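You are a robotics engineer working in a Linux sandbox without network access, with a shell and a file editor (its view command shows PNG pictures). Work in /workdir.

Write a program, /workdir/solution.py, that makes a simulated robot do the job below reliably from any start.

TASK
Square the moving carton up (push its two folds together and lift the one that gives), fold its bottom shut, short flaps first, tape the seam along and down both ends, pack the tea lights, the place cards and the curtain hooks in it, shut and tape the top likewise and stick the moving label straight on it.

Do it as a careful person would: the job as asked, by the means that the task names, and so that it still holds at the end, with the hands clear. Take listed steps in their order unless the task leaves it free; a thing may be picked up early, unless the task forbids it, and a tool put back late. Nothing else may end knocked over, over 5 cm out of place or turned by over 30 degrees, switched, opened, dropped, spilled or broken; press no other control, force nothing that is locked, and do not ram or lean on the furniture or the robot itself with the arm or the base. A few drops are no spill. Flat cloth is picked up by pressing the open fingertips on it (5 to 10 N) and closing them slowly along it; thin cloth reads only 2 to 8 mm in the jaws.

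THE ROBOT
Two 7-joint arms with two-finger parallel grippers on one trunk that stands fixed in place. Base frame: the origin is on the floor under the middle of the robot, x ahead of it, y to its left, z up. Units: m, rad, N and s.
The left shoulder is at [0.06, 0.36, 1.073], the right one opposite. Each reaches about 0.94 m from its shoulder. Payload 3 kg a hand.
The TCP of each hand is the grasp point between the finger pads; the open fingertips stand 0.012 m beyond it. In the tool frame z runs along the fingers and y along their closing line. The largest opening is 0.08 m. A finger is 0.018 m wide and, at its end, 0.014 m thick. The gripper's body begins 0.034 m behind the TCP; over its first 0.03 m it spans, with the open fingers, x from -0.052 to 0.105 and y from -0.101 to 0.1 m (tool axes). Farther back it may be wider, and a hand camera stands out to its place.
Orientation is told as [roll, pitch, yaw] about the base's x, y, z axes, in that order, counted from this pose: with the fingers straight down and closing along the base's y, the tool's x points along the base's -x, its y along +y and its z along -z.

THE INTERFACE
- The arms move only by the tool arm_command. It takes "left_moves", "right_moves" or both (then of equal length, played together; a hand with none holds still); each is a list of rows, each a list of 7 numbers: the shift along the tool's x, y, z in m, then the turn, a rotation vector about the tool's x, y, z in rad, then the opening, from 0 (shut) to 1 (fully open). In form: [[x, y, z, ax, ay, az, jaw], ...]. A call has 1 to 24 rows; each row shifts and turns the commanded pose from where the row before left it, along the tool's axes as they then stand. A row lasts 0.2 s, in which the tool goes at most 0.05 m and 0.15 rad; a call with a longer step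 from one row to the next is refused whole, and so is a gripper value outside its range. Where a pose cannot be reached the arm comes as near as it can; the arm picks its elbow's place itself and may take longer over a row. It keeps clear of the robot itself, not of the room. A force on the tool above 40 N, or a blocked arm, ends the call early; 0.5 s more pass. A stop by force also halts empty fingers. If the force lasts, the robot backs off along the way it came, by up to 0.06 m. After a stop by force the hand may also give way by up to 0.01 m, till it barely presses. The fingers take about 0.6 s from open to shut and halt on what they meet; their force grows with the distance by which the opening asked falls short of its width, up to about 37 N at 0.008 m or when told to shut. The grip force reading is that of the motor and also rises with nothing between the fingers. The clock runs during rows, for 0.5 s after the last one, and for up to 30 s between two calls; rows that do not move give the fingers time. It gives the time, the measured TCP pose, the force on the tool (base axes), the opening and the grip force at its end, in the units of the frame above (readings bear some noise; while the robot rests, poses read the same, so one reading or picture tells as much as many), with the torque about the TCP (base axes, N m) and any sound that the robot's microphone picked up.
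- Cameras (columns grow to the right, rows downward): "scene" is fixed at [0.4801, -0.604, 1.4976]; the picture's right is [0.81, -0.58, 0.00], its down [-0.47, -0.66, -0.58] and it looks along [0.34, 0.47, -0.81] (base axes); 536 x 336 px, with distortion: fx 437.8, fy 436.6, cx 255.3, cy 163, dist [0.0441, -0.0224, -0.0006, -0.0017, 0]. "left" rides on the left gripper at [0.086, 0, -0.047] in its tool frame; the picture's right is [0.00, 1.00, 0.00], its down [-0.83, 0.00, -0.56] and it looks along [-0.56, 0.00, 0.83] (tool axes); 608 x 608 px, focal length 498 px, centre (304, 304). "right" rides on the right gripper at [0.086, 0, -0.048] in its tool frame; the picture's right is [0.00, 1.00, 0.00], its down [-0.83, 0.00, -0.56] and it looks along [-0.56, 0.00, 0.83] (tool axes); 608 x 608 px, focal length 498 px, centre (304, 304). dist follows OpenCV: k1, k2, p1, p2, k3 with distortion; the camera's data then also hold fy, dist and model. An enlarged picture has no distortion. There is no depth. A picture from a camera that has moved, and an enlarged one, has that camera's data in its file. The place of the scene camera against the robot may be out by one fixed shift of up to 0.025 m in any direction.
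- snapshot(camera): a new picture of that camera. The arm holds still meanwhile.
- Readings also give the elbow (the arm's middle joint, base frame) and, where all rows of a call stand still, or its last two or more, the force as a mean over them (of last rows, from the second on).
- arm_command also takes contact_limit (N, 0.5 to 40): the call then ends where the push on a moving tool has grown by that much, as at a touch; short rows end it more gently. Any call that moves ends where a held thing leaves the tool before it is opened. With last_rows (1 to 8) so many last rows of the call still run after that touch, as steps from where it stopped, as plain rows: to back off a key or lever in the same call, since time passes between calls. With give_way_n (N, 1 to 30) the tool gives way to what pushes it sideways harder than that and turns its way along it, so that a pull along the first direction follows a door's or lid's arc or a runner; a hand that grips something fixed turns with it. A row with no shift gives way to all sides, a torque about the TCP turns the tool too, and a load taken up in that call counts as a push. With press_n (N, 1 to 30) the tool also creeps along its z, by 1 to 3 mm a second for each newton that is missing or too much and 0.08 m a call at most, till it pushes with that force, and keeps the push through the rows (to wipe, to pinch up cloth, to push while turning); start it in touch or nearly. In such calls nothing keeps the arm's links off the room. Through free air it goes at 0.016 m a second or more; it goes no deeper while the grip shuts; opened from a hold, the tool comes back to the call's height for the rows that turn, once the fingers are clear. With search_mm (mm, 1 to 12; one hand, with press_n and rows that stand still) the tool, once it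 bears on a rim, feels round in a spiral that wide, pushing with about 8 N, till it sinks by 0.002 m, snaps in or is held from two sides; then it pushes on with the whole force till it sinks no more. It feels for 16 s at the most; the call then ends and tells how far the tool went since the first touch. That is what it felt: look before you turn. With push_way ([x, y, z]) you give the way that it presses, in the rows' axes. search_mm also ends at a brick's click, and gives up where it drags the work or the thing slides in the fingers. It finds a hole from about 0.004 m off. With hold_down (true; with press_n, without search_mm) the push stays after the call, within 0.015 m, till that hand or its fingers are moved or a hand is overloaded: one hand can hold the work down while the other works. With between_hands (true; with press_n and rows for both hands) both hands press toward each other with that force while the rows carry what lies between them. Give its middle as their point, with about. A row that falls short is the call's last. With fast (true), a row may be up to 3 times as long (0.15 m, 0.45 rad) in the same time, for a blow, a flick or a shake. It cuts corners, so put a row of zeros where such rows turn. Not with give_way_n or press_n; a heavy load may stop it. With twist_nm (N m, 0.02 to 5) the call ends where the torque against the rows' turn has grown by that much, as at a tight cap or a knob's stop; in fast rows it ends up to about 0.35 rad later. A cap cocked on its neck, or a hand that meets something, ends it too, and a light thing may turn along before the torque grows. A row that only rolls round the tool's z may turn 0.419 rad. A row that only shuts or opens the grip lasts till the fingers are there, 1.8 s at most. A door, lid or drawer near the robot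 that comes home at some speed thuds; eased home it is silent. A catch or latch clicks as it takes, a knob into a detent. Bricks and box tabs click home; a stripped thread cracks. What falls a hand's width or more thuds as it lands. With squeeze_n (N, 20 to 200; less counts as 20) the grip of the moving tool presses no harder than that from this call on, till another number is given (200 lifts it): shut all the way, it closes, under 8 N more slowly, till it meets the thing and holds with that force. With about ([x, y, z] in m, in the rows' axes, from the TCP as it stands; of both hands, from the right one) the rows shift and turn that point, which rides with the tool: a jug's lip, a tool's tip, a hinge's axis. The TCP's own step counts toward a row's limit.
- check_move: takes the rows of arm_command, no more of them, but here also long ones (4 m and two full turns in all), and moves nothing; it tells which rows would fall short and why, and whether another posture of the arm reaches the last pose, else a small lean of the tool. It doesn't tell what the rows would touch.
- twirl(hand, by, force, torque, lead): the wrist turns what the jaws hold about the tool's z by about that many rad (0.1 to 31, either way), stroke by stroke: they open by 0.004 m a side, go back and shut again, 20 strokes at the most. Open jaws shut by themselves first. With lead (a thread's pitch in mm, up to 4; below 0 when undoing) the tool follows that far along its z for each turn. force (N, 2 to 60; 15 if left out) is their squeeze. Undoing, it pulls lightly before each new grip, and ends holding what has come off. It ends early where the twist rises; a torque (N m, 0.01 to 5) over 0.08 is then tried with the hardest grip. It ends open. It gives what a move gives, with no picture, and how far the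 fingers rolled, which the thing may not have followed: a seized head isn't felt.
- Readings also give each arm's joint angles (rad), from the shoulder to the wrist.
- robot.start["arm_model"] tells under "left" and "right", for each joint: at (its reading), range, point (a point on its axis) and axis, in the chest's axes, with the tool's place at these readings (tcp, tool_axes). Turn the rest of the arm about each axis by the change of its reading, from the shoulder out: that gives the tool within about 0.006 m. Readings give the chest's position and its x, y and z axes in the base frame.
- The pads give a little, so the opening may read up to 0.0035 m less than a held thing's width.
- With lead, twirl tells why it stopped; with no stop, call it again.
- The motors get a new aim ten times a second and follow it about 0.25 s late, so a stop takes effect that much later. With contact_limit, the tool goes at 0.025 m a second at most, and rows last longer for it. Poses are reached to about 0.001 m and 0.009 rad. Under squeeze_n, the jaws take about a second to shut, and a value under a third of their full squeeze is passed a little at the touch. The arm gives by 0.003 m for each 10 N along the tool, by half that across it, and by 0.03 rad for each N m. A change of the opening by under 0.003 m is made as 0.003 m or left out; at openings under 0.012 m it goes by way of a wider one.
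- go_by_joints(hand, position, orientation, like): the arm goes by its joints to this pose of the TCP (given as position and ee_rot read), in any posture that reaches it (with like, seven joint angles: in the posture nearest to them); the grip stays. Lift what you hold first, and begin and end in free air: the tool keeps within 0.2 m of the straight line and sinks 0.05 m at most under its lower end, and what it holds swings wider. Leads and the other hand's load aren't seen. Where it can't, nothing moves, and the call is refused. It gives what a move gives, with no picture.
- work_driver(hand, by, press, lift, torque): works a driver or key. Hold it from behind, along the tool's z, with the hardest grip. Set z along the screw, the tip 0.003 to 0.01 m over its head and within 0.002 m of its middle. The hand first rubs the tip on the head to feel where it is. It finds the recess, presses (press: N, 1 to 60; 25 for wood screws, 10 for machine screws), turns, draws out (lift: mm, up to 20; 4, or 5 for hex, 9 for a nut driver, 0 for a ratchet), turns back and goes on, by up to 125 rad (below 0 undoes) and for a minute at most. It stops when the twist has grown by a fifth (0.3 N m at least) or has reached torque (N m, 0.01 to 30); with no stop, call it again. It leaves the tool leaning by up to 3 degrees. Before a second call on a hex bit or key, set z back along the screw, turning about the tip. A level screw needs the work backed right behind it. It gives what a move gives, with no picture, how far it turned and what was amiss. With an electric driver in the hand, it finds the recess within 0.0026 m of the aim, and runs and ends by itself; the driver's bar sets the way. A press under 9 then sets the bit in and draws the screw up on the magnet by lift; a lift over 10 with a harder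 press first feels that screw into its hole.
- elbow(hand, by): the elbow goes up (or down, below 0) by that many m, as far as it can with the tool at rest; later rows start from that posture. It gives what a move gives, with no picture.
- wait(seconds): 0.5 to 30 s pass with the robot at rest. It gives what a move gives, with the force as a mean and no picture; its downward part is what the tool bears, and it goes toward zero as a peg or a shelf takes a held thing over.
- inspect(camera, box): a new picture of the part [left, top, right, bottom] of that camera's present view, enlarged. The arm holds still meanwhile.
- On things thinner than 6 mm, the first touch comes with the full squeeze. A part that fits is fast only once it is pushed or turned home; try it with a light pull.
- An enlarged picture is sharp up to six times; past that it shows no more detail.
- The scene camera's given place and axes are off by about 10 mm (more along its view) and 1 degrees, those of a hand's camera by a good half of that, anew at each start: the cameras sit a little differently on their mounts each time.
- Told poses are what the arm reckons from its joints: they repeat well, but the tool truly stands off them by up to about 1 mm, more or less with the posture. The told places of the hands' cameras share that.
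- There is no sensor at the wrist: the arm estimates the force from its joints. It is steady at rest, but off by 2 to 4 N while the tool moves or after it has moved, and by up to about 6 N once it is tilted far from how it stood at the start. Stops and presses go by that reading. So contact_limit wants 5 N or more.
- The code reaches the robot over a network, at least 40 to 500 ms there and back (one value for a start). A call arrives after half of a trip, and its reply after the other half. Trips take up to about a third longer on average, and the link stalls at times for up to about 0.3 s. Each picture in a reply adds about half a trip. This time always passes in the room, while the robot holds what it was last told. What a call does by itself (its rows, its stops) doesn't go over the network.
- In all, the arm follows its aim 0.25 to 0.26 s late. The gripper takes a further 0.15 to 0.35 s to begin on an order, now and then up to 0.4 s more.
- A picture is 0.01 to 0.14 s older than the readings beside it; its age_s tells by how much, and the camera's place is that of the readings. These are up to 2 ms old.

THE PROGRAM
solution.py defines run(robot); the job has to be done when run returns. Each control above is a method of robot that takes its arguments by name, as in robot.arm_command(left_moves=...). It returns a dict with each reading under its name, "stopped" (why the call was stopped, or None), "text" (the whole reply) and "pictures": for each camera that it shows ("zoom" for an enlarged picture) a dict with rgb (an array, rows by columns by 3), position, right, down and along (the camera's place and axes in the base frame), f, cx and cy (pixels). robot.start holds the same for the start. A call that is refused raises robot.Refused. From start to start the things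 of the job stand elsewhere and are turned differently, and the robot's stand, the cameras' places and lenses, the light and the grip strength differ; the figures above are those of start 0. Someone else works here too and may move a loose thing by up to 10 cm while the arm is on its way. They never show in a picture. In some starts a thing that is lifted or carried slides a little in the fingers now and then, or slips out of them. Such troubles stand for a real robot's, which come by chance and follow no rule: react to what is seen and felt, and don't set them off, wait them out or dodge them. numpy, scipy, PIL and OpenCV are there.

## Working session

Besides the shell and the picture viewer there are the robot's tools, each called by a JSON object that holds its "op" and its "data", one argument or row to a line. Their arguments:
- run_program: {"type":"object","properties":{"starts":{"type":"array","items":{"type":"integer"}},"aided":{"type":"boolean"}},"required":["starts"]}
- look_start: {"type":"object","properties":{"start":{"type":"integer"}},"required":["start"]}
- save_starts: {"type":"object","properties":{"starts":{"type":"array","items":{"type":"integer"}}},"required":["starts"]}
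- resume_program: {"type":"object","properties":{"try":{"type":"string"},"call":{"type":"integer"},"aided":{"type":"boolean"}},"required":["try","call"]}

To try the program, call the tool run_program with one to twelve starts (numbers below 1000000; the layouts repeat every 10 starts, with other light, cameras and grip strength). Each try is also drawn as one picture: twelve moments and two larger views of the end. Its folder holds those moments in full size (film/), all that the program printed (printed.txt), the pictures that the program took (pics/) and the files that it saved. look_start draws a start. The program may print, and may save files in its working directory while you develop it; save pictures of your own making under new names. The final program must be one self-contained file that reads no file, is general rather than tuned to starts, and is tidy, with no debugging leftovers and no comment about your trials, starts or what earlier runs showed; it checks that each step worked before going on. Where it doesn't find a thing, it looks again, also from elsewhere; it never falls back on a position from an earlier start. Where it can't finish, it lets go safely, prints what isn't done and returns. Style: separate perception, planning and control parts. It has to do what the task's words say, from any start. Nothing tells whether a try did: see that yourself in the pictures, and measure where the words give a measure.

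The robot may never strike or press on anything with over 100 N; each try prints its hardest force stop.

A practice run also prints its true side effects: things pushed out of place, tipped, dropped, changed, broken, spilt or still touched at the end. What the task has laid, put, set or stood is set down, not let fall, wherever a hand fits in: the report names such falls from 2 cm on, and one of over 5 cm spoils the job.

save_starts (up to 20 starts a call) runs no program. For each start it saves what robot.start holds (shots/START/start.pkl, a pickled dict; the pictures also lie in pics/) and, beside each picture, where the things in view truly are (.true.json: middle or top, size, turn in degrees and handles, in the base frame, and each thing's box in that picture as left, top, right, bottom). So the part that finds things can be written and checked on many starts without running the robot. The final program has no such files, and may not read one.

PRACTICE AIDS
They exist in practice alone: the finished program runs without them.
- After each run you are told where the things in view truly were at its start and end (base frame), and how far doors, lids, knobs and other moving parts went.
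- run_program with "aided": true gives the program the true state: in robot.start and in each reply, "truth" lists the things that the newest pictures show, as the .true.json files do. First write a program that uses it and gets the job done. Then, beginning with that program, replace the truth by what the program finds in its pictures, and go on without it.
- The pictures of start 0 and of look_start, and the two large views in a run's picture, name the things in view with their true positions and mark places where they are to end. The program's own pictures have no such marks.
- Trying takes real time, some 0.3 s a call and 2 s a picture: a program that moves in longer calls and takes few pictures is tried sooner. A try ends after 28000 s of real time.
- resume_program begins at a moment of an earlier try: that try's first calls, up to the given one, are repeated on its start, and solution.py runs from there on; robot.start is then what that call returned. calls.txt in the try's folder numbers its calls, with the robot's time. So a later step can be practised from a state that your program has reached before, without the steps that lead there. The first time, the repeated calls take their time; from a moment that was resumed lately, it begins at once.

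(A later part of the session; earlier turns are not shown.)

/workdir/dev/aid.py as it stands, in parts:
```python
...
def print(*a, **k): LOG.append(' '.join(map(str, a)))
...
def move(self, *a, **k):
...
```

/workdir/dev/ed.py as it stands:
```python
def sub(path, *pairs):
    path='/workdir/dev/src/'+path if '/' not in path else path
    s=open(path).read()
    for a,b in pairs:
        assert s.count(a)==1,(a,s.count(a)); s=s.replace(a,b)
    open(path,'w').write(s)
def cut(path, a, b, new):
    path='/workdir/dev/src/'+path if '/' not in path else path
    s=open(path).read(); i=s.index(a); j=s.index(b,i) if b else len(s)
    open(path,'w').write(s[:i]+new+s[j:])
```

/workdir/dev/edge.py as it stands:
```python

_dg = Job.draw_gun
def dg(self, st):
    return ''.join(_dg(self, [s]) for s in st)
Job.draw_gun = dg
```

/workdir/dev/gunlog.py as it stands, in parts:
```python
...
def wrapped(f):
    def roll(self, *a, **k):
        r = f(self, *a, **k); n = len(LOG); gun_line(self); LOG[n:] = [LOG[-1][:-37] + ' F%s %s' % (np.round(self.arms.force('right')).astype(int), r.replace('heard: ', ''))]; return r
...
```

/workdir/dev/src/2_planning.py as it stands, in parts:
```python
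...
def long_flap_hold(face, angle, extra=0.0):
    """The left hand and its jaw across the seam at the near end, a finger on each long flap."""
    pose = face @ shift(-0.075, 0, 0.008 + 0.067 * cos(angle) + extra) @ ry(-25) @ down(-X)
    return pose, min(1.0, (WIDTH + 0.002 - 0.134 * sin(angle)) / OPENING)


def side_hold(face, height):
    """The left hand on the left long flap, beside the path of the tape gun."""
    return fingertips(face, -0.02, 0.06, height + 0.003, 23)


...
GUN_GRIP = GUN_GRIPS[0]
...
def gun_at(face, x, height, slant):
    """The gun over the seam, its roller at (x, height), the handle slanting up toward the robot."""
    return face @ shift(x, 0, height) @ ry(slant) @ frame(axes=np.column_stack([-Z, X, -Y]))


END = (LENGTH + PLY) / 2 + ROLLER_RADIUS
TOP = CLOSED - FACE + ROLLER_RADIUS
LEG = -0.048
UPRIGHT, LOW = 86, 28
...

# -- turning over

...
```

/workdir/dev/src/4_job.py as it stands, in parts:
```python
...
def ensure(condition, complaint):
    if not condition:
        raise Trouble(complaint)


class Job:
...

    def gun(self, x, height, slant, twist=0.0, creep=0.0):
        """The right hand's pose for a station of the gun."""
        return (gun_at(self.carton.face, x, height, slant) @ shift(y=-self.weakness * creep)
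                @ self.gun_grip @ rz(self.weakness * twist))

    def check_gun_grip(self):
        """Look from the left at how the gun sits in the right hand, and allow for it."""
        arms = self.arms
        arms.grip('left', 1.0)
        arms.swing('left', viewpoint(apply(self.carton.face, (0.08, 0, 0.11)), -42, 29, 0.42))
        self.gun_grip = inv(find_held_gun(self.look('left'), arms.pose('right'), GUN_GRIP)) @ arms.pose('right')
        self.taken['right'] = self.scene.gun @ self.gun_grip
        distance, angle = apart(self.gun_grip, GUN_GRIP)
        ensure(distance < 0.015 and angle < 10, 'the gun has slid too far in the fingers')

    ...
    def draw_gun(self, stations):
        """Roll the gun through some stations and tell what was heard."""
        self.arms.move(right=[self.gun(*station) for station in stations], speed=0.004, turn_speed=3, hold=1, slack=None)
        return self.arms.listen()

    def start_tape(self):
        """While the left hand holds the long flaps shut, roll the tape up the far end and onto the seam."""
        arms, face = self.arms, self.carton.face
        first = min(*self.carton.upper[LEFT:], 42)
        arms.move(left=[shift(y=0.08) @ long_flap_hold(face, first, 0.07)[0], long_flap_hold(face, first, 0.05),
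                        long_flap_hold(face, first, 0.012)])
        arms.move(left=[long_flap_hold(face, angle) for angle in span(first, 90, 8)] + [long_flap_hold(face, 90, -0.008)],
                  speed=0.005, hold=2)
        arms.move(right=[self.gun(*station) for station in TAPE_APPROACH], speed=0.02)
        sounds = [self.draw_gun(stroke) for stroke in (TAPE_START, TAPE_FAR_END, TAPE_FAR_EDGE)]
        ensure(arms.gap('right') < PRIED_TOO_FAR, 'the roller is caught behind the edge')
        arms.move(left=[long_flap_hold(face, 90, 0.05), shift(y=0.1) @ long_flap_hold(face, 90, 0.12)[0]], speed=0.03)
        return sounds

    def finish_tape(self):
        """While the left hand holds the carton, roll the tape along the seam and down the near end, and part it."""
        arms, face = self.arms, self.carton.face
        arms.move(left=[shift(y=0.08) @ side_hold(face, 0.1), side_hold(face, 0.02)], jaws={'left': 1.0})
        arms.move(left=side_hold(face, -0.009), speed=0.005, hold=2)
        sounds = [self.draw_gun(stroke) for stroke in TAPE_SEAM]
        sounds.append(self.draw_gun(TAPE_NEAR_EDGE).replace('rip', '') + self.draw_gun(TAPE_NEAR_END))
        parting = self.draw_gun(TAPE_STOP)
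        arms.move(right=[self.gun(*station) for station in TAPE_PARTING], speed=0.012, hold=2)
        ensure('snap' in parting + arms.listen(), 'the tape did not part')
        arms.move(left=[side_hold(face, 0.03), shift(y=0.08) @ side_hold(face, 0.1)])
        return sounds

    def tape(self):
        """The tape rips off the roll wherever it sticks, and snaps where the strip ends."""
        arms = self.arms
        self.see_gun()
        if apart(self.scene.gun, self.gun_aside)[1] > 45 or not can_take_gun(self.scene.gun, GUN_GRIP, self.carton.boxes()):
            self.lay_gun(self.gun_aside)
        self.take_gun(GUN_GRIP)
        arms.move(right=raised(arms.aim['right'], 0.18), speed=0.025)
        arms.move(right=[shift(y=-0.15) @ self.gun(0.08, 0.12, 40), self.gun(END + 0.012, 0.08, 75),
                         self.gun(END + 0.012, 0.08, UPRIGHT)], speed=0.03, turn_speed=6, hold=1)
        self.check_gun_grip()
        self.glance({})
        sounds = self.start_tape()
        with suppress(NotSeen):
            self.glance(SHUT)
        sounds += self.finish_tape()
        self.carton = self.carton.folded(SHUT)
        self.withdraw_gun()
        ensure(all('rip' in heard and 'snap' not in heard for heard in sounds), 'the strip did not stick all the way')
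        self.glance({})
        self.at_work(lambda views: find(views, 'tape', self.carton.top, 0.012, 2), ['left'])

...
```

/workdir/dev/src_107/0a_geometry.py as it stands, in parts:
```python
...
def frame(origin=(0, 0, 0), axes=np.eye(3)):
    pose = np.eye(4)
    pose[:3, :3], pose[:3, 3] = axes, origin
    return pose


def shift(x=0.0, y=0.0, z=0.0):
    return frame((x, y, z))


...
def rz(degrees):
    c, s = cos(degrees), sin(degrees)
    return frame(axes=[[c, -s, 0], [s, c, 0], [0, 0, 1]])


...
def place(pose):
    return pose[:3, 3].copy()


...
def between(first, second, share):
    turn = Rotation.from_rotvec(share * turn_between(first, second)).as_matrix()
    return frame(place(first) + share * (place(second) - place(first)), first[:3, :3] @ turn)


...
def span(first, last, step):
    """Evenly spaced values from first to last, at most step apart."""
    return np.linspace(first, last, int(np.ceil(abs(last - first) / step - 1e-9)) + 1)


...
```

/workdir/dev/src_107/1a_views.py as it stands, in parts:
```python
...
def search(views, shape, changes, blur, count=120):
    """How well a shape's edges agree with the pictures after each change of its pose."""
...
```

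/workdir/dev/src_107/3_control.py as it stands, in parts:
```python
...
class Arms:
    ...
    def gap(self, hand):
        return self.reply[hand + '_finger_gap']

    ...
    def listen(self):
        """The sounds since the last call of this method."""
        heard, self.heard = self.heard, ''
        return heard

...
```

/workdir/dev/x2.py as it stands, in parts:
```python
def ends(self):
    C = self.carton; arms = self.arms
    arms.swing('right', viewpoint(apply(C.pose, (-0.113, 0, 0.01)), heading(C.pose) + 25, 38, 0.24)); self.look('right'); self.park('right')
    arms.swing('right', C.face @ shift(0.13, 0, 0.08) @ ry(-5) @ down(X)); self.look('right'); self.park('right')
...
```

```bash
cd /workdir; cat > dev/gs.py <<'E'
import sys,re,glob
for a in sys.argv[2:]:
    print('==',a); out=[]
    for l in open(glob.glob('runs/%s_start%s'%(sys.argv[1],a))[0]+'/log.txt'):
        if 'held gun' in l:
            if out: print(' | '.join(out))
            out=['droop '+l.split()[-1]]
        elif 'roller est' in l:
            m=re.search(r'gap 0.0(\d+) (\d+)N(?: true \((\S+) (\S+)\) slant (\d+))?.* off (\S+) .*F\[.*\](.*)',l); g,N,x,z,s,off,snd=m.groups()
            if len(out)==1: out.append(N+'N')
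            out.append('%s,%s s%s g%s o%s %s'%(x,z,s,g,off,snd.strip().replace('rip','r').replace('snap','S').replace(', ','')))
        elif l.startswith('Could not tape'): out.append('FAIL '+l.split(': ',1)[1][:30].strip())
    print(' | '.join(out))
E
python3 dev/gs.py 109 33 50 27 79 25 52
```

```text
== 33
droop -0.9 | 24N | 125,-50 s81 g278 o-1.8 r | 122,0 s74 g285 o-1.8 rr | 73,13 s63 g262 o-0.7 rr | 27,13 s63 g259 o-1.3 rr | -19,14 s63 g259 o-1.0 r | -86,14 s58 g243 o-0.3 rrrr | -135,-13 s35 g221 o0.1 r | -126,-53 s35 g285 o1.4 rr | -124,-68 s34 g285 o1.5  | FAIL the arm stopped: stopped in ro
droop -0.8 | 24N | 125,-51 s81 g278 o-1.9 thudthudr | 125,0 s73 g285 o-1.6 rr | 71,13 s63 g262 o-0.5 rrr | 24,13 s64 g256 o-0.8 r | -21,13 s64 g256 o-0.9 rr | -86,12 s59 g240 o-0.5 rrr | -134,-13 s34 g221 o0.0 r | -123,-50 s34 g282 o1.2 rr | -123,-65 s33 g282 o1.2 Sr
== 50
droop 0.1 | 27N | 124,-50 s82 g250 o-1.8 r | 122,0 s74 g256 o-1.4 rr | 62,13 s66 g250 o-0.6 rr | 13,13 s67 g246 o-0.8 rr | -31,13 s67 g246 o-0.8 r | -87,14 s59 g240 o-0.3 rrr | -133,-11 s34 g221 o0.3 r | -126,-49 s34 g262 o1.1 rr | -126,-64 s34 g262 o1.0 
droop -0.0 | 28N | 121,-51 s82 g250 o-1.8 rSrSrSrS | 122,-1 s74 g256 o-1.5 rr | 68,13 s64 g253 o-0.8 rrr | 23,13 s64 g253 o-1.1 r | -24,13 s65 g253 o-1.0 rr | -83,12 s58 g240 o-0.7 rrr | -131,-13 s34 g221 o-0.1 r | -126,-53 s35 g269 o1.3 rrSr | -125,-68 s35 g269 o1.4 r | FAIL the strip did not stick all th
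droop -0.5 | 27N | 126,-51 s81 g256 o-1.9 r | 123,0 s74 g262 o-1.5 rr | 65,13 s65 g253 o-1.1 rrr | 20,13 s65 g250 o-0.9 r | -26,13 s66 g250 o-1.0 rr | -89,13 s60 g237 o-0.5 rrr | -133,-12 s34 g221 o0.0 r | -123,-48 s34 g262 o1.2 rr | -123,-63 s34 g262 o1.2 Sr
== 27
droop -0.1 | 25N | 125,-49 s81 g269 o-2.0 r | 123,0 s74 g274 o-1.7 rr | 72,14 s63 g262 o-0.4 rrr | 23,14 s64 g258 o-0.5 r | -20,14 s64 g258 o-0.6 rr | -87,14 s59 g240 o-0.3 rrr | -132,-10 s34 g221 o-0.1 r | -125,-52 s35 g279 o1.5 rr | -125,-67 s35 g279 o1.5 
droop 0.1 | 25N | 124,-50 s82 g269 o-1.9 r | 122,2 s74 g274 o-1.4 rrr | 68,13 s64 g258 o-0.1 rr | 22,13 s64 g255 o-0.4 r | -22,13 s64 g255 o-0.5 rr | -90,13 s60 g236 o-0.4 rrr | -131,-9 s34 g219 o-0.0 r | -124,-51 s34 g275 o2.0 rrSr | -124,-67 s34 g275 o2.0 r | FAIL the strip did not stick all th
droop -0.0 | 25N | 126,-49 s81 g269 o-2.1 r | 125,2 s73 g275 o-1.5 rrr | 70,13 s64 g258 o-0.5 rr | 24,13 s64 g255 o-0.8 r | -22,13 s64 g255 o-0.6 rr | -89,12 s60 g236 o-0.3 rrr | -133,-12 s35 g223 o0.1 r | -121,-47 s33 g270 o1.6 rr | -122,-62 s33 g270 o1.6 Sr
== 79
droop 0.1 | 30N | 123,-48 s82 g234 o-1.9 r | 121,3 s74 g238 o-1.6 rrr | 50,14 s69 g234 o-0.9 rr | 2,13 s70 g234 o-1.0 rrr | -41,14 s70 g234 o-0.7 rr | -95,14 s61 g230 o-0.3 rrr | -133,-7 s34 g218 o0.0 r | -126,-42 s33 g242 o1.4 rr | -126,-57 s33 g242 o1.4 
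droop 0.1 | 30N | 123,-48 s82 g234 o-2.1 r | 121,2 s74 g242 o-1.4 rrr | 46,12 s70 g230 o-0.9 rr | 3,13 s70 g230 o-1.1 r | -43,12 s70 g230 o-0.9 rr | -92,13 s61 g230 o-0.6 rrr | -131,-6 s33 g218 o0.1  | -125,-44 s33 g242 o1.5 rr | -123,-57 s32 g242 o1.4 Sr
== 25
droop -1.7 | 26N | 122,-50 s82 g264 o-1.7 r | 122,0 s74 g269 o-1.8 rr | 66,14 s65 g252 o-1.0 rr | 17,13 s66 g250 o-0.9 rr | -27,13 s66 g250 o-0.9 rr | -86,14 s59 g238 o-0.4 rrr | -133,-10 s34 g221 o0.2 r | -126,-52 s35 g276 o1.6 rr | -128,-68 s35 g276 o1.5 
droop -0.3 | 26N | 123,-50 s82 g257 o-1.7 r | 122,1 s74 g262 o-1.2 rrr | 56,13 s68 g242 o-0.5 rr | 7,12 s69 g238 o-0.9 rrr | -38,12 s69 g238 o-0.6 rr | -92,13 s61 g233 o-0.4 rrr | -133,-11 s34 g221 o-0.0  | -126,-50 s34 g266 o1.3 rr | -126,-64 s34 g266 o1.2 Sr
== 52
droop 0.6 | 43N | 123,-49 s81 g219 o-2.0 r | 122,0 s74 g224 o-2.2 rr | 39,13 s73 g221 o-1.4 rrr | -8,13 s74 g219 o-1.5 r | -52,13 s74 g219 o-1.3 rr | -100,13 s63 g219 o-1.8 rr | -132,-8 s33 g219 o-0.1  | -123,-39 s31 g221 o1.7 rr | -123,-54 s31 g221 o1.6 
droop 0.3 | 43N | 126,-49 s81 g221 o-2.1 r | 122,3 s74 g224 o-2.1 rrr | 33,13 s75 g219 o-0.7 rr | -10,13 s74 g219 o-0.9 rr | -55,13 s74 g219 o-0.9 r | -101,13 s64 g219 o-1.3 rrr | -132,-8 s34 g219 o-0.0  | -123,-39 s31 g221 o1.7 r | -122,-52 s30 g221 o1.7 Sr
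```

```bash
cd /workdir; python3 - <<'E'
exec(open('dev/ed.py').read())
cut('2_planning.py','LEG = -0.048','# -- turning over','''LEG = -0.045
UPRIGHT, LOW = 86, 28

# Stations of the roller: x, height and slant. Where they lie in the carton, the give of arm and grip presses the tape on.
# A weak grip lets the gun pry the jaws open. Two more figures allow for that: a twist of the hand against the gun,
# and how far the handle creeps out of the jaws meanwhile.
TAPE_APPROACH = (END + 0.012, 0.04, UPRIGHT), (END + 0.008, LEG, UPRIGHT)
TAPE_PARTING = (-END + 0.011, LEG, LOW), (-END - 0.012, LEG, 35), (-END - 0.028, LEG + 0.01, 40), (-END - 0.028, 0.08, 40)


def weakness(grip_force):
    return np.interp(grip_force, (20, 32), (1, 0))


def pry(gap):
    """By how many degrees the gun's handle stands askew in jaws that show this gap."""
    return np.interp(gap, (0.0222, 0.0268, 0.030, 0.0357), (0, 13, 20, 30))


def far_strokes(weak):
    """Onto the far end, up that wall, and over its edge."""
    return ([(END - 0.014, LEG, UPRIGHT), (END - 0.014, LEG, 85, 22 * weak, 0.004 * weak)],
            [(END - 0.018, 0, 78, 22 * weak, 0.005 * weak)],
            [(END - 0.022, TOP - 0.005, 76, 16 * weak, 0.003 * weak), (END - 0.045, TOP - 0.008, 76, 6 * weak, 0.003 * weak),
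             (0.03, TOP - 0.008, 76, 0, 0.003 * weak)])


def seam_strokes(weak):
    return [[(x, TOP - 0.008, 76, 0, 0.002 * weak)] for x in (-0.015, -0.06, -0.108)]


def near_edge_stroke(weak, askew):
    return [(-END - 0.008 - 0.001 * askew, TOP - 0.007, 52, askew, 0.003 * weak)]


def near_wall_stroke(weak, askew):
    creep = 0.004 * weak
    return [(-END - 0.008, -0.008, 34, askew, creep), (-END + 0.011, -0.008, LOW, askew, creep),
            (-END + 0.011, -0.008, LOW, -18 * weak, creep), (-END + 0.011, LEG + 0.008 * weak, LOW, -18 * weak, creep)]


''')
cut('4_job.py','    def gun(self, x','    def check_gun_grip','''    def gun(self, x, height, slant, twist=0.0, creep=0.0):
        """The right hand's pose for a station of the gun."""
        return gun_at(self.carton.face, x, height, slant) @ shift(y=-creep) @ self.gun_grip @ rz(twist)

''')
cut('4_job.py','    def start_tape','    def tape(self)','''    def start_tape(self):
        """While the left hand holds the long flaps shut, roll the tape up the far end and onto the seam."""
        arms, face = self.arms, self.carton.face
        first = min(*self.carton.upper[LEFT:], 42)
        arms.move(left=[shift(y=0.08) @ long_flap_hold(face, first, 0.07)[0], long_flap_hold(face, first, 0.05),
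                        long_flap_hold(face, first, 0.012)])
        arms.move(left=[long_flap_hold(face, angle) for angle in span(first, 90, 8)] + [long_flap_hold(face, 90, -0.008)],
                  speed=0.005, hold=2)
        arms.move(right=[self.gun(*station) for station in TAPE_APPROACH], speed=0.02)
        arms.listen()
        start, wall, edge = map(self.draw_gun, far_strokes(self.weakness))
        ensure(pry(arms.gap('right')) < 23, 'the roller is caught behind the edge')
        arms.move(left=[long_flap_hold(face, 90, 0.05), shift(y=0.1) @ long_flap_hold(face, 90, 0.12)[0]], speed=0.03)
        return 'rip' in start and 'rip' in wall and 'rip' in edge and 'snap' not in edge

    def finish_tape(self):
        """While the left hand holds the carton, roll the tape along the seam and down the near end, and part it."""
        arms, face = self.arms, self.carton.face
        arms.move(left=[shift(y=0.08) @ side_hold(face, 0.1), side_hold(face, 0.02)], jaws={'left': 1.0})
        arms.move(left=side_hold(face, -0.009), speed=0.005, hold=2)
        seam = [self.draw_gun(stroke) for stroke in seam_strokes(self.weakness)]
        edge = self.draw_gun(near_edge_stroke(self.weakness, pry(arms.gap('right'))))
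        wall = self.draw_gun(near_wall_stroke(self.weakness, pry(arms.gap('right'))))
        arms.move(right=[self.gun(*station) for station in TAPE_PARTING], speed=0.012, hold=2)
        ensure('snap' in wall + arms.listen(), 'the tape did not part')
        arms.move(left=[side_hold(face, 0.03), shift(y=0.08) @ side_hold(face, 0.1)])
        return all('rip' in heard for heard in (*seam, wall)) and not any('snap' in heard for heard in (*seam, edge))

''')
sub('4_job.py',('sounds = self.start_tape()','started = self.start_tape()'),('sounds += self.finish_tape()','finished = self.finish_tape()'),
("ensure(all('rip' in heard and 'snap' not in heard for heard in sounds), 'the strip","ensure(started and finished, 'the strip"),
('''"""The tape rips off the roll wherever it sticks, and snaps where the strip ends."""''','''"""Tape is heard to rip off the roll wherever it sticks, and to snap where the strip ends."""'''))
E
sed -i 's/def roll(self, \*a, \*\*k):/def roll(self, *a, **k):/' dev/gunlog.py
python3 dev/build.py from=109_start41:8 last=10 extra=dev/gunlog.py,dev/edge.py,dev/one.py,dev/fin.py; export OMP_NUM_THREADS=1 OPENBLAS_NUM_THREADS=1;  python3 dev/t43.py 109 33 50 27
```

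```text
resume 109_start41 call 133
```

{"op": "resume_program", "data": {
  "try": "109_start41",
  "call": 133,
  "aided": true
}}

```text
start 41: the program ran to its end; ended at 505 s after 74 calls; force stops 0; side effects: none; picture: runs/110_start41/film.png
truly, at the start (base frame, m): moving carton middle [0.736, -0.14, 0.742], turned -93.0 degrees; tea lights middle [0.671, 0.054, 0.77], turned -6.0 degrees; moving carton inside top [0.692, -0.137, 0.823], turned -93.0 degrees; place cards middle [0.646, 0.173, 0.764], turned -92.0 degrees; curtain hooks middle [0.732, 0.171, 0.766], turned -83.0 degrees; moving label middle [0.864, 0.126, 0.824], turned -88.0 degrees; black felt board middle [0.783, 0.133, 0.744], turned -88.0 degrees; moving carton back bottom flap middle [0.636, -0.295, 0.751], turned to 0.0 degrees (shut 90.0, open 0.0); moving carton back wall middle [0.728, -0.3, 0.751], turned to 178.0 degrees (shut 90.0, open 0.0); label feeder middle [0.889, 0.127, 0.786], turned -88.0 degrees; moving carton left bottom flap middle [0.65, -0.105, 0.748], turned to 0.0 degrees (shut 90.0, open 0.0); moving carton front bottom flap middle [0.645, -0.135, 0.742], turned to 0.0 degrees (shut 90.0, open 0.0); moving carton left wall middle [0.738, -0.11, 0.748], turned to 2.0 degrees (shut 90.0, open 0.0); moving carton back top flap middle [0.819, -0.304, 0.751], turned to 0.0 degrees (shut 90.0, open 0.0); moving carton left top flap middle [0.825, -0.114, 0.748], turned to 0.0 degrees (shut 90.0, open 0.0)
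truly, at the end (base frame, m): moving carton middle [0.66, -0.13, 0.871], turned -174.0 degrees; tea lights middle [0.671, 0.054, 0.77], turned -6.0 degrees; moving carton inside top [0.669, -0.211, 0.916], turned -174.0 degrees; place cards middle [0.646, 0.173, 0.764], turned -92.0 degrees; curtain hooks middle [0.732, 0.171, 0.766], turned -83.0 degrees; moving label middle [0.864, 0.126, 0.824], turned -88.0 degrees; moving carton front bottom flap middle [0.665, -0.17, 0.922], turned to 90.3 degrees (shut 90.0, open 0.0); moving carton right bottom flap middle [0.601, -0.217, 0.918], turned to 90.0 degrees (shut 90.0, open 0.0); moving carton back bottom flap middle [0.679, -0.252, 0.922], turned to 90.1 degrees (shut 90.0, open 0.0); moving carton right wall middle [0.561, -0.223, 0.871], turned to 91.9 degrees (shut 90.0, open 0.0); moving carton back wall middle [0.684, -0.292, 0.871], turned to 88.1 degrees (shut 90.0, open 0.0); moving carton left bottom flap middle [0.743, -0.205, 0.918], turned to 90.0 degrees (shut 90.0, open 0.0)
truly, parts that move: moving carton back bottom flap turns from 90 (shut) to 0 (open) degrees: 0 at the start, -5.3 to 90.3 on the way, 90.1 at the end; moving carton back wall turns from 90 (shut) to 0 (open) degrees: 178 at the start, 45 to 178 on the way, 88.1 at the end; moving carton left bottom flap turns from 90 (shut) to 0 (open) degrees: 0 at the start, 0 to 98.7 on the way, 90 at the end; moving carton front bottom flap turns from 90 (shut) to 0 (open) degrees: 0 at the start, -0.3 to 90.3 on the way, 90.3 at the end; moving carton left wall turns from 90 (shut) to 0 (open) degrees: 2 at the start, 2 to 135 on the way, 91.9 at the end; moving carton back top flap turns from 90 (shut) to 0 (open) degrees: 0 at the start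, -0.5 to 4.4 on the way, 0.8 at the end; moving carton left top flap turns from 90 (shut) to 0 (open) degrees: 0 at the start, 0 to 0 on the way, 0 at the end; moving carton front top flap turns from 90 (shut) to 0 (open) degrees: 0 at the start, -0.6 to 2.4 on the way, 0.1 at the end
OK
```

View /workdir/v/a.png

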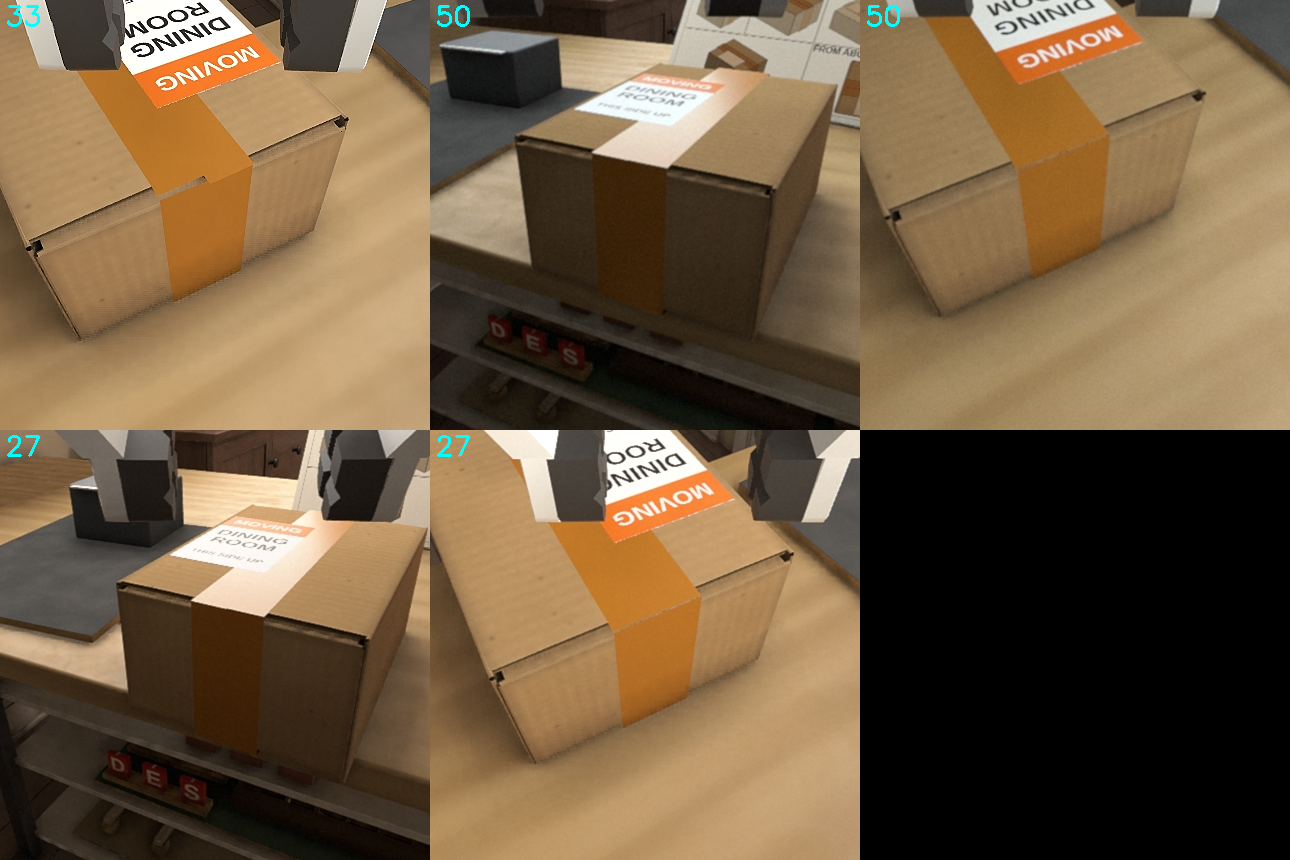

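```bash
cd /workdir; sed 's/roller est//; s/  */ /g' runs/110_start41/log.txt | grep -v 'draw_gun' | cut -c1-170
```

```text
== 8 tape the bottom (call 133, 365 s)
 tape gun p0 r0.12 s0.76 moved (0 0 -0.6) err (-64 102 0.1)
 #139 take:1634 gap 0.0220 
 #141 tape:1924 r F[ 4 2 -5] e[0 0 0] 
 held gun p1 s0.80 [ 0. -2.8 -18.3] -5.9 true [ 0. -2.6 -20.5] -6.5
 carton p2 s0.69 (0.657 -0.225 0.871|-2) moved (1 -3 -0.4) c92 [86 86 47 49] err (2 -3 0.1) c-0 [-2, -2, -5, 0] tilt 90
 #150 start_tape:1895 l F[ 0 0 12] e[ 0 -1 7] 
 #151 start_tape:1897 l F[ 0 0 12] e[ 0 -1 7] 
 (116 0 -46) slant 84.7 gap 0.0226 22N true (123 -47) slant 82.6 y -0 1 q4 1.37 off -1.3 M -1.16 cx 0.656 F[ 3 0 -4] rip
 (65 5 -30) slant 99.8 gap 0.0292 22N true (123 -46) slant 82.0 y -0 -0 q4 1.39 off -1.9 M -1.52 cx 0.655 F[ 5 -1 -4] 
 (60 5 9) slant 92.9 gap 0.0296 22N true (122 1) slant 74.1 y -1 -1 q4 1.55 off -1.8 M -1.53 cx 0.655 F[ 3 -1 -3] rip, rip
 (65 3 15) slant 87.6 gap 0.0278 22N true (116 9) slant 72.3 y -2 -0 q4 1.60 off -0.6 M -0.89 cx 0.656 F[1 0 0] 
 (67 0 10) slant 79.8 gap 0.0274 22N true (117 10) slant 65.3 y -1 1 q4 1.71 off -0.8 M -0.71 cx 0.656 F[2 1 1] rip
 (30 -0 10) slant 75.3 gap 0.0268 22N true (75 14) slant 62.3 y -3 1 q4 1.92 off -0.6 M -0.56 cx 0.656 F[0 0 4] rip
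 carton p9 s0.69 (0.657 -0.222 0.871|-2) moved (-0 2 -0.3) c91 [90 90 90 90] err (1 -0 -0.2) c-1 [0, 0, 0, 0] tilt 90
 #168 finish_tape:1908 l F[-3 -3 21] e[ 0 -1 13] 
 (-15 -0 10) slant 75.3 gap 0.0268 22N true (30 14) slant 62.3 y -3 2 q4 2.08 off -0.7 M -0.72 cx 0.656 F[0 2 4] rip, rip
 (-61 -0 11) slant 75.7 gap 0.0268 22N true (-16 13) slant 62.8 y -3 1 q4 2.23 off -0.3 M -0.53 cx 0.656 F[1 2 2] rip
 (-108 -1 10) slant 75.4 gap 0.0268 22N true (-63 14) slant 62.3 y -3 1 q4 2.39 off -0.7 M -0.78 cx 0.656 F[0 1 4] rip, rip
 (-187 3 -4) slant 64.4 gap 0.0268 22N true (-143 7) slant 51.2 y -2 -0 q4 2.82 off 0.0 M -0.20 cx 0.656 F[-2 0 -2] rip, rip
 (-169 3 -32) slant 46.5 gap 0.0268 21N true (-131 -7) slant 33.2 y -2 -0 q4 2.99 off 0.1 M -0.11 cx 0.656 F[-1 0 -2] 
 (-156 4 -42) slant 42.9 gap 0.0269 22N true (-122 -18) slant 30.7 y -2 -3 q4 2.98 off 2.4 M 0.88 cx 0.659 F[-13 0 0] rip
 (-95 -2 31) slant 14.4 gap 0.0292 22N true (-79 55) slant 5.6 y -4 -10 q4 2.98 off 0.1 M -0.20 cx 0.662 F[-1 2 -4] rip, snap
 (-96 -2 -0) slant 14.5 gap 0.0292 22N true (-79 24) slant 5.6 y -4 -9 q4 2.97 off 0.1 M -0.10 cx 0.662 F[-3 1 -2] 
 #186 finish_tape:1912 l F[ 8 0 20] e[ 5 2 13] r LIM4 q[-0.3 -0.8 0.1 2.9 1.5 1.4 0.2] 
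 carton p18 s0.56 (0.673 -0.212 0.871|6) moved (16 11 8.4) c91 [90 90 90 90] err (2 -0 0.2) c-1 [0, 0, 0, 0] tilt 90
 tape p19 r0.01 s0.71 moved (-8 -1 0.1) 
== 9 lay the tape gun aside (call 193, 475 s)
 tape gun p20 r0.12 s0.76 moved (11 -6 0.3) err (-64 102 0.2)
```

```bash
cd /workdir; python3 - <<'E'
exec(open('dev/ed.py').read())
cut('2_planning.py','TAPE_APPROACH =','# -- turning over','''TAPE_APPROACH = (END + 0.012, 0.04, UPRIGHT), (END + 0.008, LEG, UPRIGHT)
TAPE_TOUCH = [(END - 0.014, LEG, UPRIGHT)]
TAPE_PARTING = (-END + 0.011, LEG, LOW), (-END - 0.012, LEG, 35), (-END - 0.028, LEG + 0.01, 40), (-END - 0.028, 0.08, 40)


def weakness(grip_force):
    return np.interp(grip_force, (20, 32), (1, 0))


def pry(gap):
    """By how many degrees the gun's handle stands askew in jaws that show this gap."""
    return np.interp(gap, (0.0222, 0.0268, 0.030, 0.0357), (0, 13, 20, 30))


def far_strokes(weak):
    """Hard onto the far end, up that wall, and over its edge."""
    return ([(END - 0.014, LEG, 85, 4 * weak), (END - 0.014, LEG, 85, 22 * weak, 0.004 * weak)],
            [(END - 0.018, 0, 78, 22 * weak, 0.005 * weak)],
            [(END - 0.022, TOP - 0.005, 76, 16 * weak, 0.003 * weak), (END - 0.045, TOP - 0.008, 76, 6 * weak, 0.003 * weak),
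             (0.03, TOP - 0.008, 76, 0, 0.003 * weak)])


def seam_strokes(weak):
    """Along the seam, and over the near edge."""
    creep = 0.003 * weak
    return [*([(x, TOP - 0.008, slant, 0, creep)] for x, slant in ((-0.015, 76), (-0.06, 76), (-0.108, 66))),
            [(-END - 0.008, TOP - 0.007, 52, 0, creep), (-END - 0.008, -0.008, 34, 0, creep)]]


def near_stroke(weak):
    """Onto the near end and down that wall."""
    twist, creep = -18 * weak, 0.004 * weak
    return [(-END + 0.011, -0.008, LOW, 0, creep), (-END + 0.011, -0.008, LOW, twist, creep),
            (-END + 0.011, LEG + 0.008 * weak, LOW, twist, creep)]


''')
sub('4_job.py',('''        start, wall, edge = map(self.draw_gun, far_strokes(self.weakness))
''','''        touch = self.draw_gun(TAPE_TOUCH)
        # With the roller held by the wall, the hand takes out a droop, lest the gun's tail catch on the camera.
        self.gun_grip = between(self.gun_grip, frame(place(self.gun_grip), GUN_GRIP[:3, :3]), self.weakness)
        start, wall, edge = map(self.draw_gun, far_strokes(self.weakness))
'''),("return 'rip' in start and 'rip' in wall and 'rip' in edge and","return all('rip' in heard for heard in (touch + start, wall, edge)) and"),
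('''        seam = [self.draw_gun(stroke) for stroke in seam_strokes(self.weakness)]
        edge = self.draw_gun(near_edge_stroke(self.weakness, pry(arms.gap('right'))))
        wall = self.draw_gun(near_wall_stroke(self.weakness, pry(arms.gap('right'))))
''','''        *seam, edge = map(self.draw_gun, seam_strokes(self.weakness))
        ensure(pry(arms.gap('right')) < 6, 'the gun hangs askew in the jaws')
        wall = self.draw_gun(near_stroke(self.weakness))
'''))
E
python3 dev/build.py from=109_start41:8 last=10 extra=dev/gunlog.py,dev/edge.py,dev/one.py,dev/fin.py
```

```text
resume 109_start41 call 133
```

{"op": "resume_program", "data": {
  "try": "109_start41",
  "call": 133,
  "aided": true
}}

```text
start 41: the program ran to its end; ended at 505 s after 75 calls; force stops 0; side effects: none; picture: runs/111_start41/film.png
truly, at the start (base frame, m): moving carton middle [0.736, -0.14, 0.742], turned -93.0 degrees; tea lights middle [0.671, 0.054, 0.77], turned -6.0 degrees; moving carton inside top [0.692, -0.137, 0.823], turned -93.0 degrees; place cards middle [0.646, 0.173, 0.764], turned -92.0 degrees; curtain hooks middle [0.732, 0.171, 0.766], turned -83.0 degrees; moving label middle [0.864, 0.126, 0.824], turned -88.0 degrees; black felt board middle [0.783, 0.133, 0.744], turned -88.0 degrees; moving carton back bottom flap middle [0.636, -0.295, 0.751], turned to 0.0 degrees (shut 90.0, open 0.0); moving carton back wall middle [0.728, -0.3, 0.751], turned to 178.0 degrees (shut 90.0, open 0.0); label feeder middle [0.889, 0.127, 0.786], turned -88.0 degrees; moving carton left bottom flap middle [0.65, -0.105, 0.748], turned to 0.0 degrees (shut 90.0, open 0.0); moving carton front bottom flap middle [0.645, -0.135, 0.742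], turned to 0.0 degrees (shut 90.0, open 0.0); moving carton left wall middle [0.738, -0.11, 0.748], turned to 2.0 degrees (shut 90.0, open 0.0); moving carton back top flap middle [0.819, -0.304, 0.751], turned to 0.0 degrees (shut 90.0, open 0.0); moving carton left top flap middle [0.825, -0.114, 0.748], turned to 0.0 degrees (shut 90.0, open 0.0)
truly, at the end (base frame, m): moving carton middle [0.658, -0.137, 0.871], turned 178.0 degrees; tea lights middle [0.671, 0.054, 0.77], turned -6.0 degrees; moving carton inside top [0.655, -0.219, 0.916], turned 178.0 degrees; place cards middle [0.646, 0.173, 0.764], turned -92.0 degrees; curtain hooks middle [0.732, 0.171, 0.766], turned -83.0 degrees; moving label middle [0.864, 0.126, 0.824], turned -88.0 degrees; moving carton front bottom flap middle [0.656, -0.178, 0.922], turned to 90.2 degrees (shut 90.0, open 0.0); moving carton back bottom flap middle [0.659, -0.26, 0.922], turned to 90.1 degrees (shut 90.0, open 0.0); moving carton right bottom flap middle [0.586, -0.215, 0.918], turned to 89.9 degrees (shut 90.0, open 0.0); moving carton back wall middle [0.657, -0.301, 0.871], turned to 88.1 degrees (shut 90.0, open 0.0); moving carton right wall middle [0.546, -0.215, 0.871], turned to 91.9 degrees (shut 90.0, open 0.0); moving carton left bottom flap middle [0.728, -0.223, 0.918], turned to 89.9 degrees (shut 90.0, open 0.0)
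truly, parts that move: moving carton back bottom flap turns from 90 (shut) to 0 (open) degrees: 0 at the start, 0 to 90.3 on the way, 90.1 at the end; moving carton back wall turns from 90 (shut) to 0 (open) degrees: 178 at the start, 88 to 178 on the way, 88.1 at the end; moving carton left bottom flap turns from 90 (shut) to 0 (open) degrees: 0 at the start, 0 to 90 on the way, 89.9 at the end; moving carton front bottom flap turns from 90 (shut) to 0 (open) degrees: 0 at the start, 0 to 90.3 on the way, 90.2 at the end; moving carton left wall turns from 90 (shut) to 0 (open) degrees: 2 at the start, 2 to 92 on the way, 91.9 at the end; moving carton back top flap turns from 90 (shut) to 0 (open) degrees: 0 at the start, 0 to 1.3 on the way, 0.5 at the end; moving carton left top flap turns from 90 (shut) to 0 (open) degrees: 0 at the start, 0 to 0 on the way, 0 at the end; moving carton right bottom flap turns from 90 (shut) to 0 (open) degrees: 88.7 at the start, 88.7 to 90 on the way, 89.9 at the end
OK
```

```bash
cd /workdir; sed 's/roller est//; s/  */ /g' runs/111_start41/log.txt | grep -v 'draw_gun' | cut -c1-170
```

```text
== 8 tape the bottom (call 133, 365 s)
 tape gun p0 r0.12 s0.77 moved (0 0 -0.6) err (-64 102 0.1)
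 #139 take:1635 gap 0.0220 
 held gun p1 s0.78 [ 0. -2.8 -18.7] -5.9 true [ 0. -3. -19.2] -5.9
 carton p2 s0.70 (0.657 -0.223 0.871|-2) moved (-0 -1 -0.7) c92 [86 86 46 49] err (1 -1 -0.2) c-0 [-2, -2, -6, 0] tilt 90
 #150 start_tape:1896 l F[-1 -1 12] e[ 0 -1 7] 
 #151 start_tape:1898 l F[-1 0 12] e[ 0 -1 7] 
 (116 0 -46) slant 84.6 gap 0.0226 22N true (125 -47) slant 82.0 y 1 1 q4 1.38 off -1.3 M -1.15 cx 0.656 F[ 2 0 -3] rip
 (106 -1 -44) slant 86.7 gap 0.0236 22N true (124 -46) slant 81.6 y -4 3 q4 1.40 off -1.4 M -1.14 cx 0.656 F[ 1 2 -1] 
 (63 4 -31) slant 100.1 gap 0.0292 22N true (124 -47) slant 81.5 y -3 3 q4 1.41 off -1.9 M -1.41 cx 0.656 F[ 3 -1 -3] 
 (57 4 10) slant 93.3 gap 0.0298 21N true (123 1) slant 73.4 y -4 2 q4 1.55 off -1.7 M -1.46 cx 0.655 F[ 3 0 -3] rip, rip
 (65 2 15) slant 87.7 gap 0.0278 22N true (118 9) slant 71.8 y -4 3 q4 1.60 off -0.8 M -0.93 cx 0.657 F[2 0 0] 
 (66 -0 10) slant 80.1 gap 0.0275 21N true (117 10) slant 65.0 y -4 3 q4 1.71 off -0.6 M -0.82 cx 0.656 F[2 2 0] 
 (30 -0 11) slant 75.5 gap 0.0266 22N true (73 14) slant 62.8 y -4 4 q4 1.91 off -0.5 M -0.79 cx 0.657 F[ 0 -1 4] rip, rip
 carton p10 s0.66 (0.657 -0.220 0.871|-2) moved (0 3 -0.2) c91 [90 90 90 90] err (0 1 -0.4) c-1 [0, 0, 0, 0] tilt 90
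 #170 finish_tape:1912 l F[-6 -2 20] e[-1 0 13] 
 (-14 -1 11) slant 75.5 gap 0.0263 22N true (27 14) slant 63.3 y -4 4 q4 2.07 off -0.6 M -0.80 cx 0.657 F[ 0 -1 4] rip, rip
 (-58 -2 12) slant 75.3 gap 0.0262 22N true (-18 14) slant 63.6 y -4 2 q4 2.23 off -0.7 M -0.78 cx 0.657 F[-1 0 4] rip
 (-108 -0 10) slant 65.5 gap 0.0241 22N true (-84 14) slant 58.4 y -1 2 q4 2.51 off -0.5 M -0.67 cx 0.657 F[-2 1 3] rip, rip, rip
 (-136 -1 10) slant 52.1 gap 0.0222 22N true (-138 4) slant 53.7 y -1 1 q4 2.76 off 0.1 M -0.15 cx 0.657 F[-2 0 -2] rip
 (-137 -0 -8) slant 34.1 gap 0.0222 22N true (-134 -12) slant 34.8 y -1 1 q4 2.95 off 0.2 M -0.05 cx 0.657 F[-2 1 -1] 
 (-121 1 -10) slant 28.8 gap 0.0233 22N true (-126 -24) slant 33.5 y -0 0 q4 2.94 off 0.8 M 0.25 cx 0.657 F[-5 3 -2] rip
 (-98 0 26) slant 15.6 gap 0.0286 22N true (-125 -26) slant 33.5 y -0 0 q4 2.94 off 1.6 M 0.36 cx 0.658 F[-9 2 -3] rip
 (-98 -1 -4) slant 15.7 gap 0.0288 21N true (-124 -55) slant 33.2 y -0 -1 q4 2.93 off 1.6 M 0.54 cx 0.659 F[-10 1 -1] rip
 #187 finish_tape:1916 l F[-2 -2 20] e[ 1 0 12] snap
 carton p19 s0.52 (0.658 -0.221 0.871|-3) moved (1 -0 -0.6) c92 [90 90 90 90] err (0 -2 -1.0) c-0 [0, 0, 0, 0] tilt 90
 tape p20 r0.01 s0.72 moved (3 1 1.0) 
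== 9 lay the tape gun aside (call 194, 475 s)
 #197 set_down:1647 TOUCH 
 tape gun p21 r0.12 s0.70 moved (12 -8 0.4) err (-64 102 0.3)
```

```bash
cd /workdir; ls; wc -l dev/src/*; ls runs | tail -5
```

```text
dev
pics
runs
shots
solution.py
start0
v
   143 dev/src/0a_geometry.py
   130 dev/src/0b_models.py
   265 dev/src/1a_views.py
   279 dev/src/1b_finders.py
   481 dev/src/2_planning.py
   165 dev/src/3_control.py
   650 dev/src/4_job.py
  2113 total
109_start52
109_start78
109_start79
110_start41
111_start41
```

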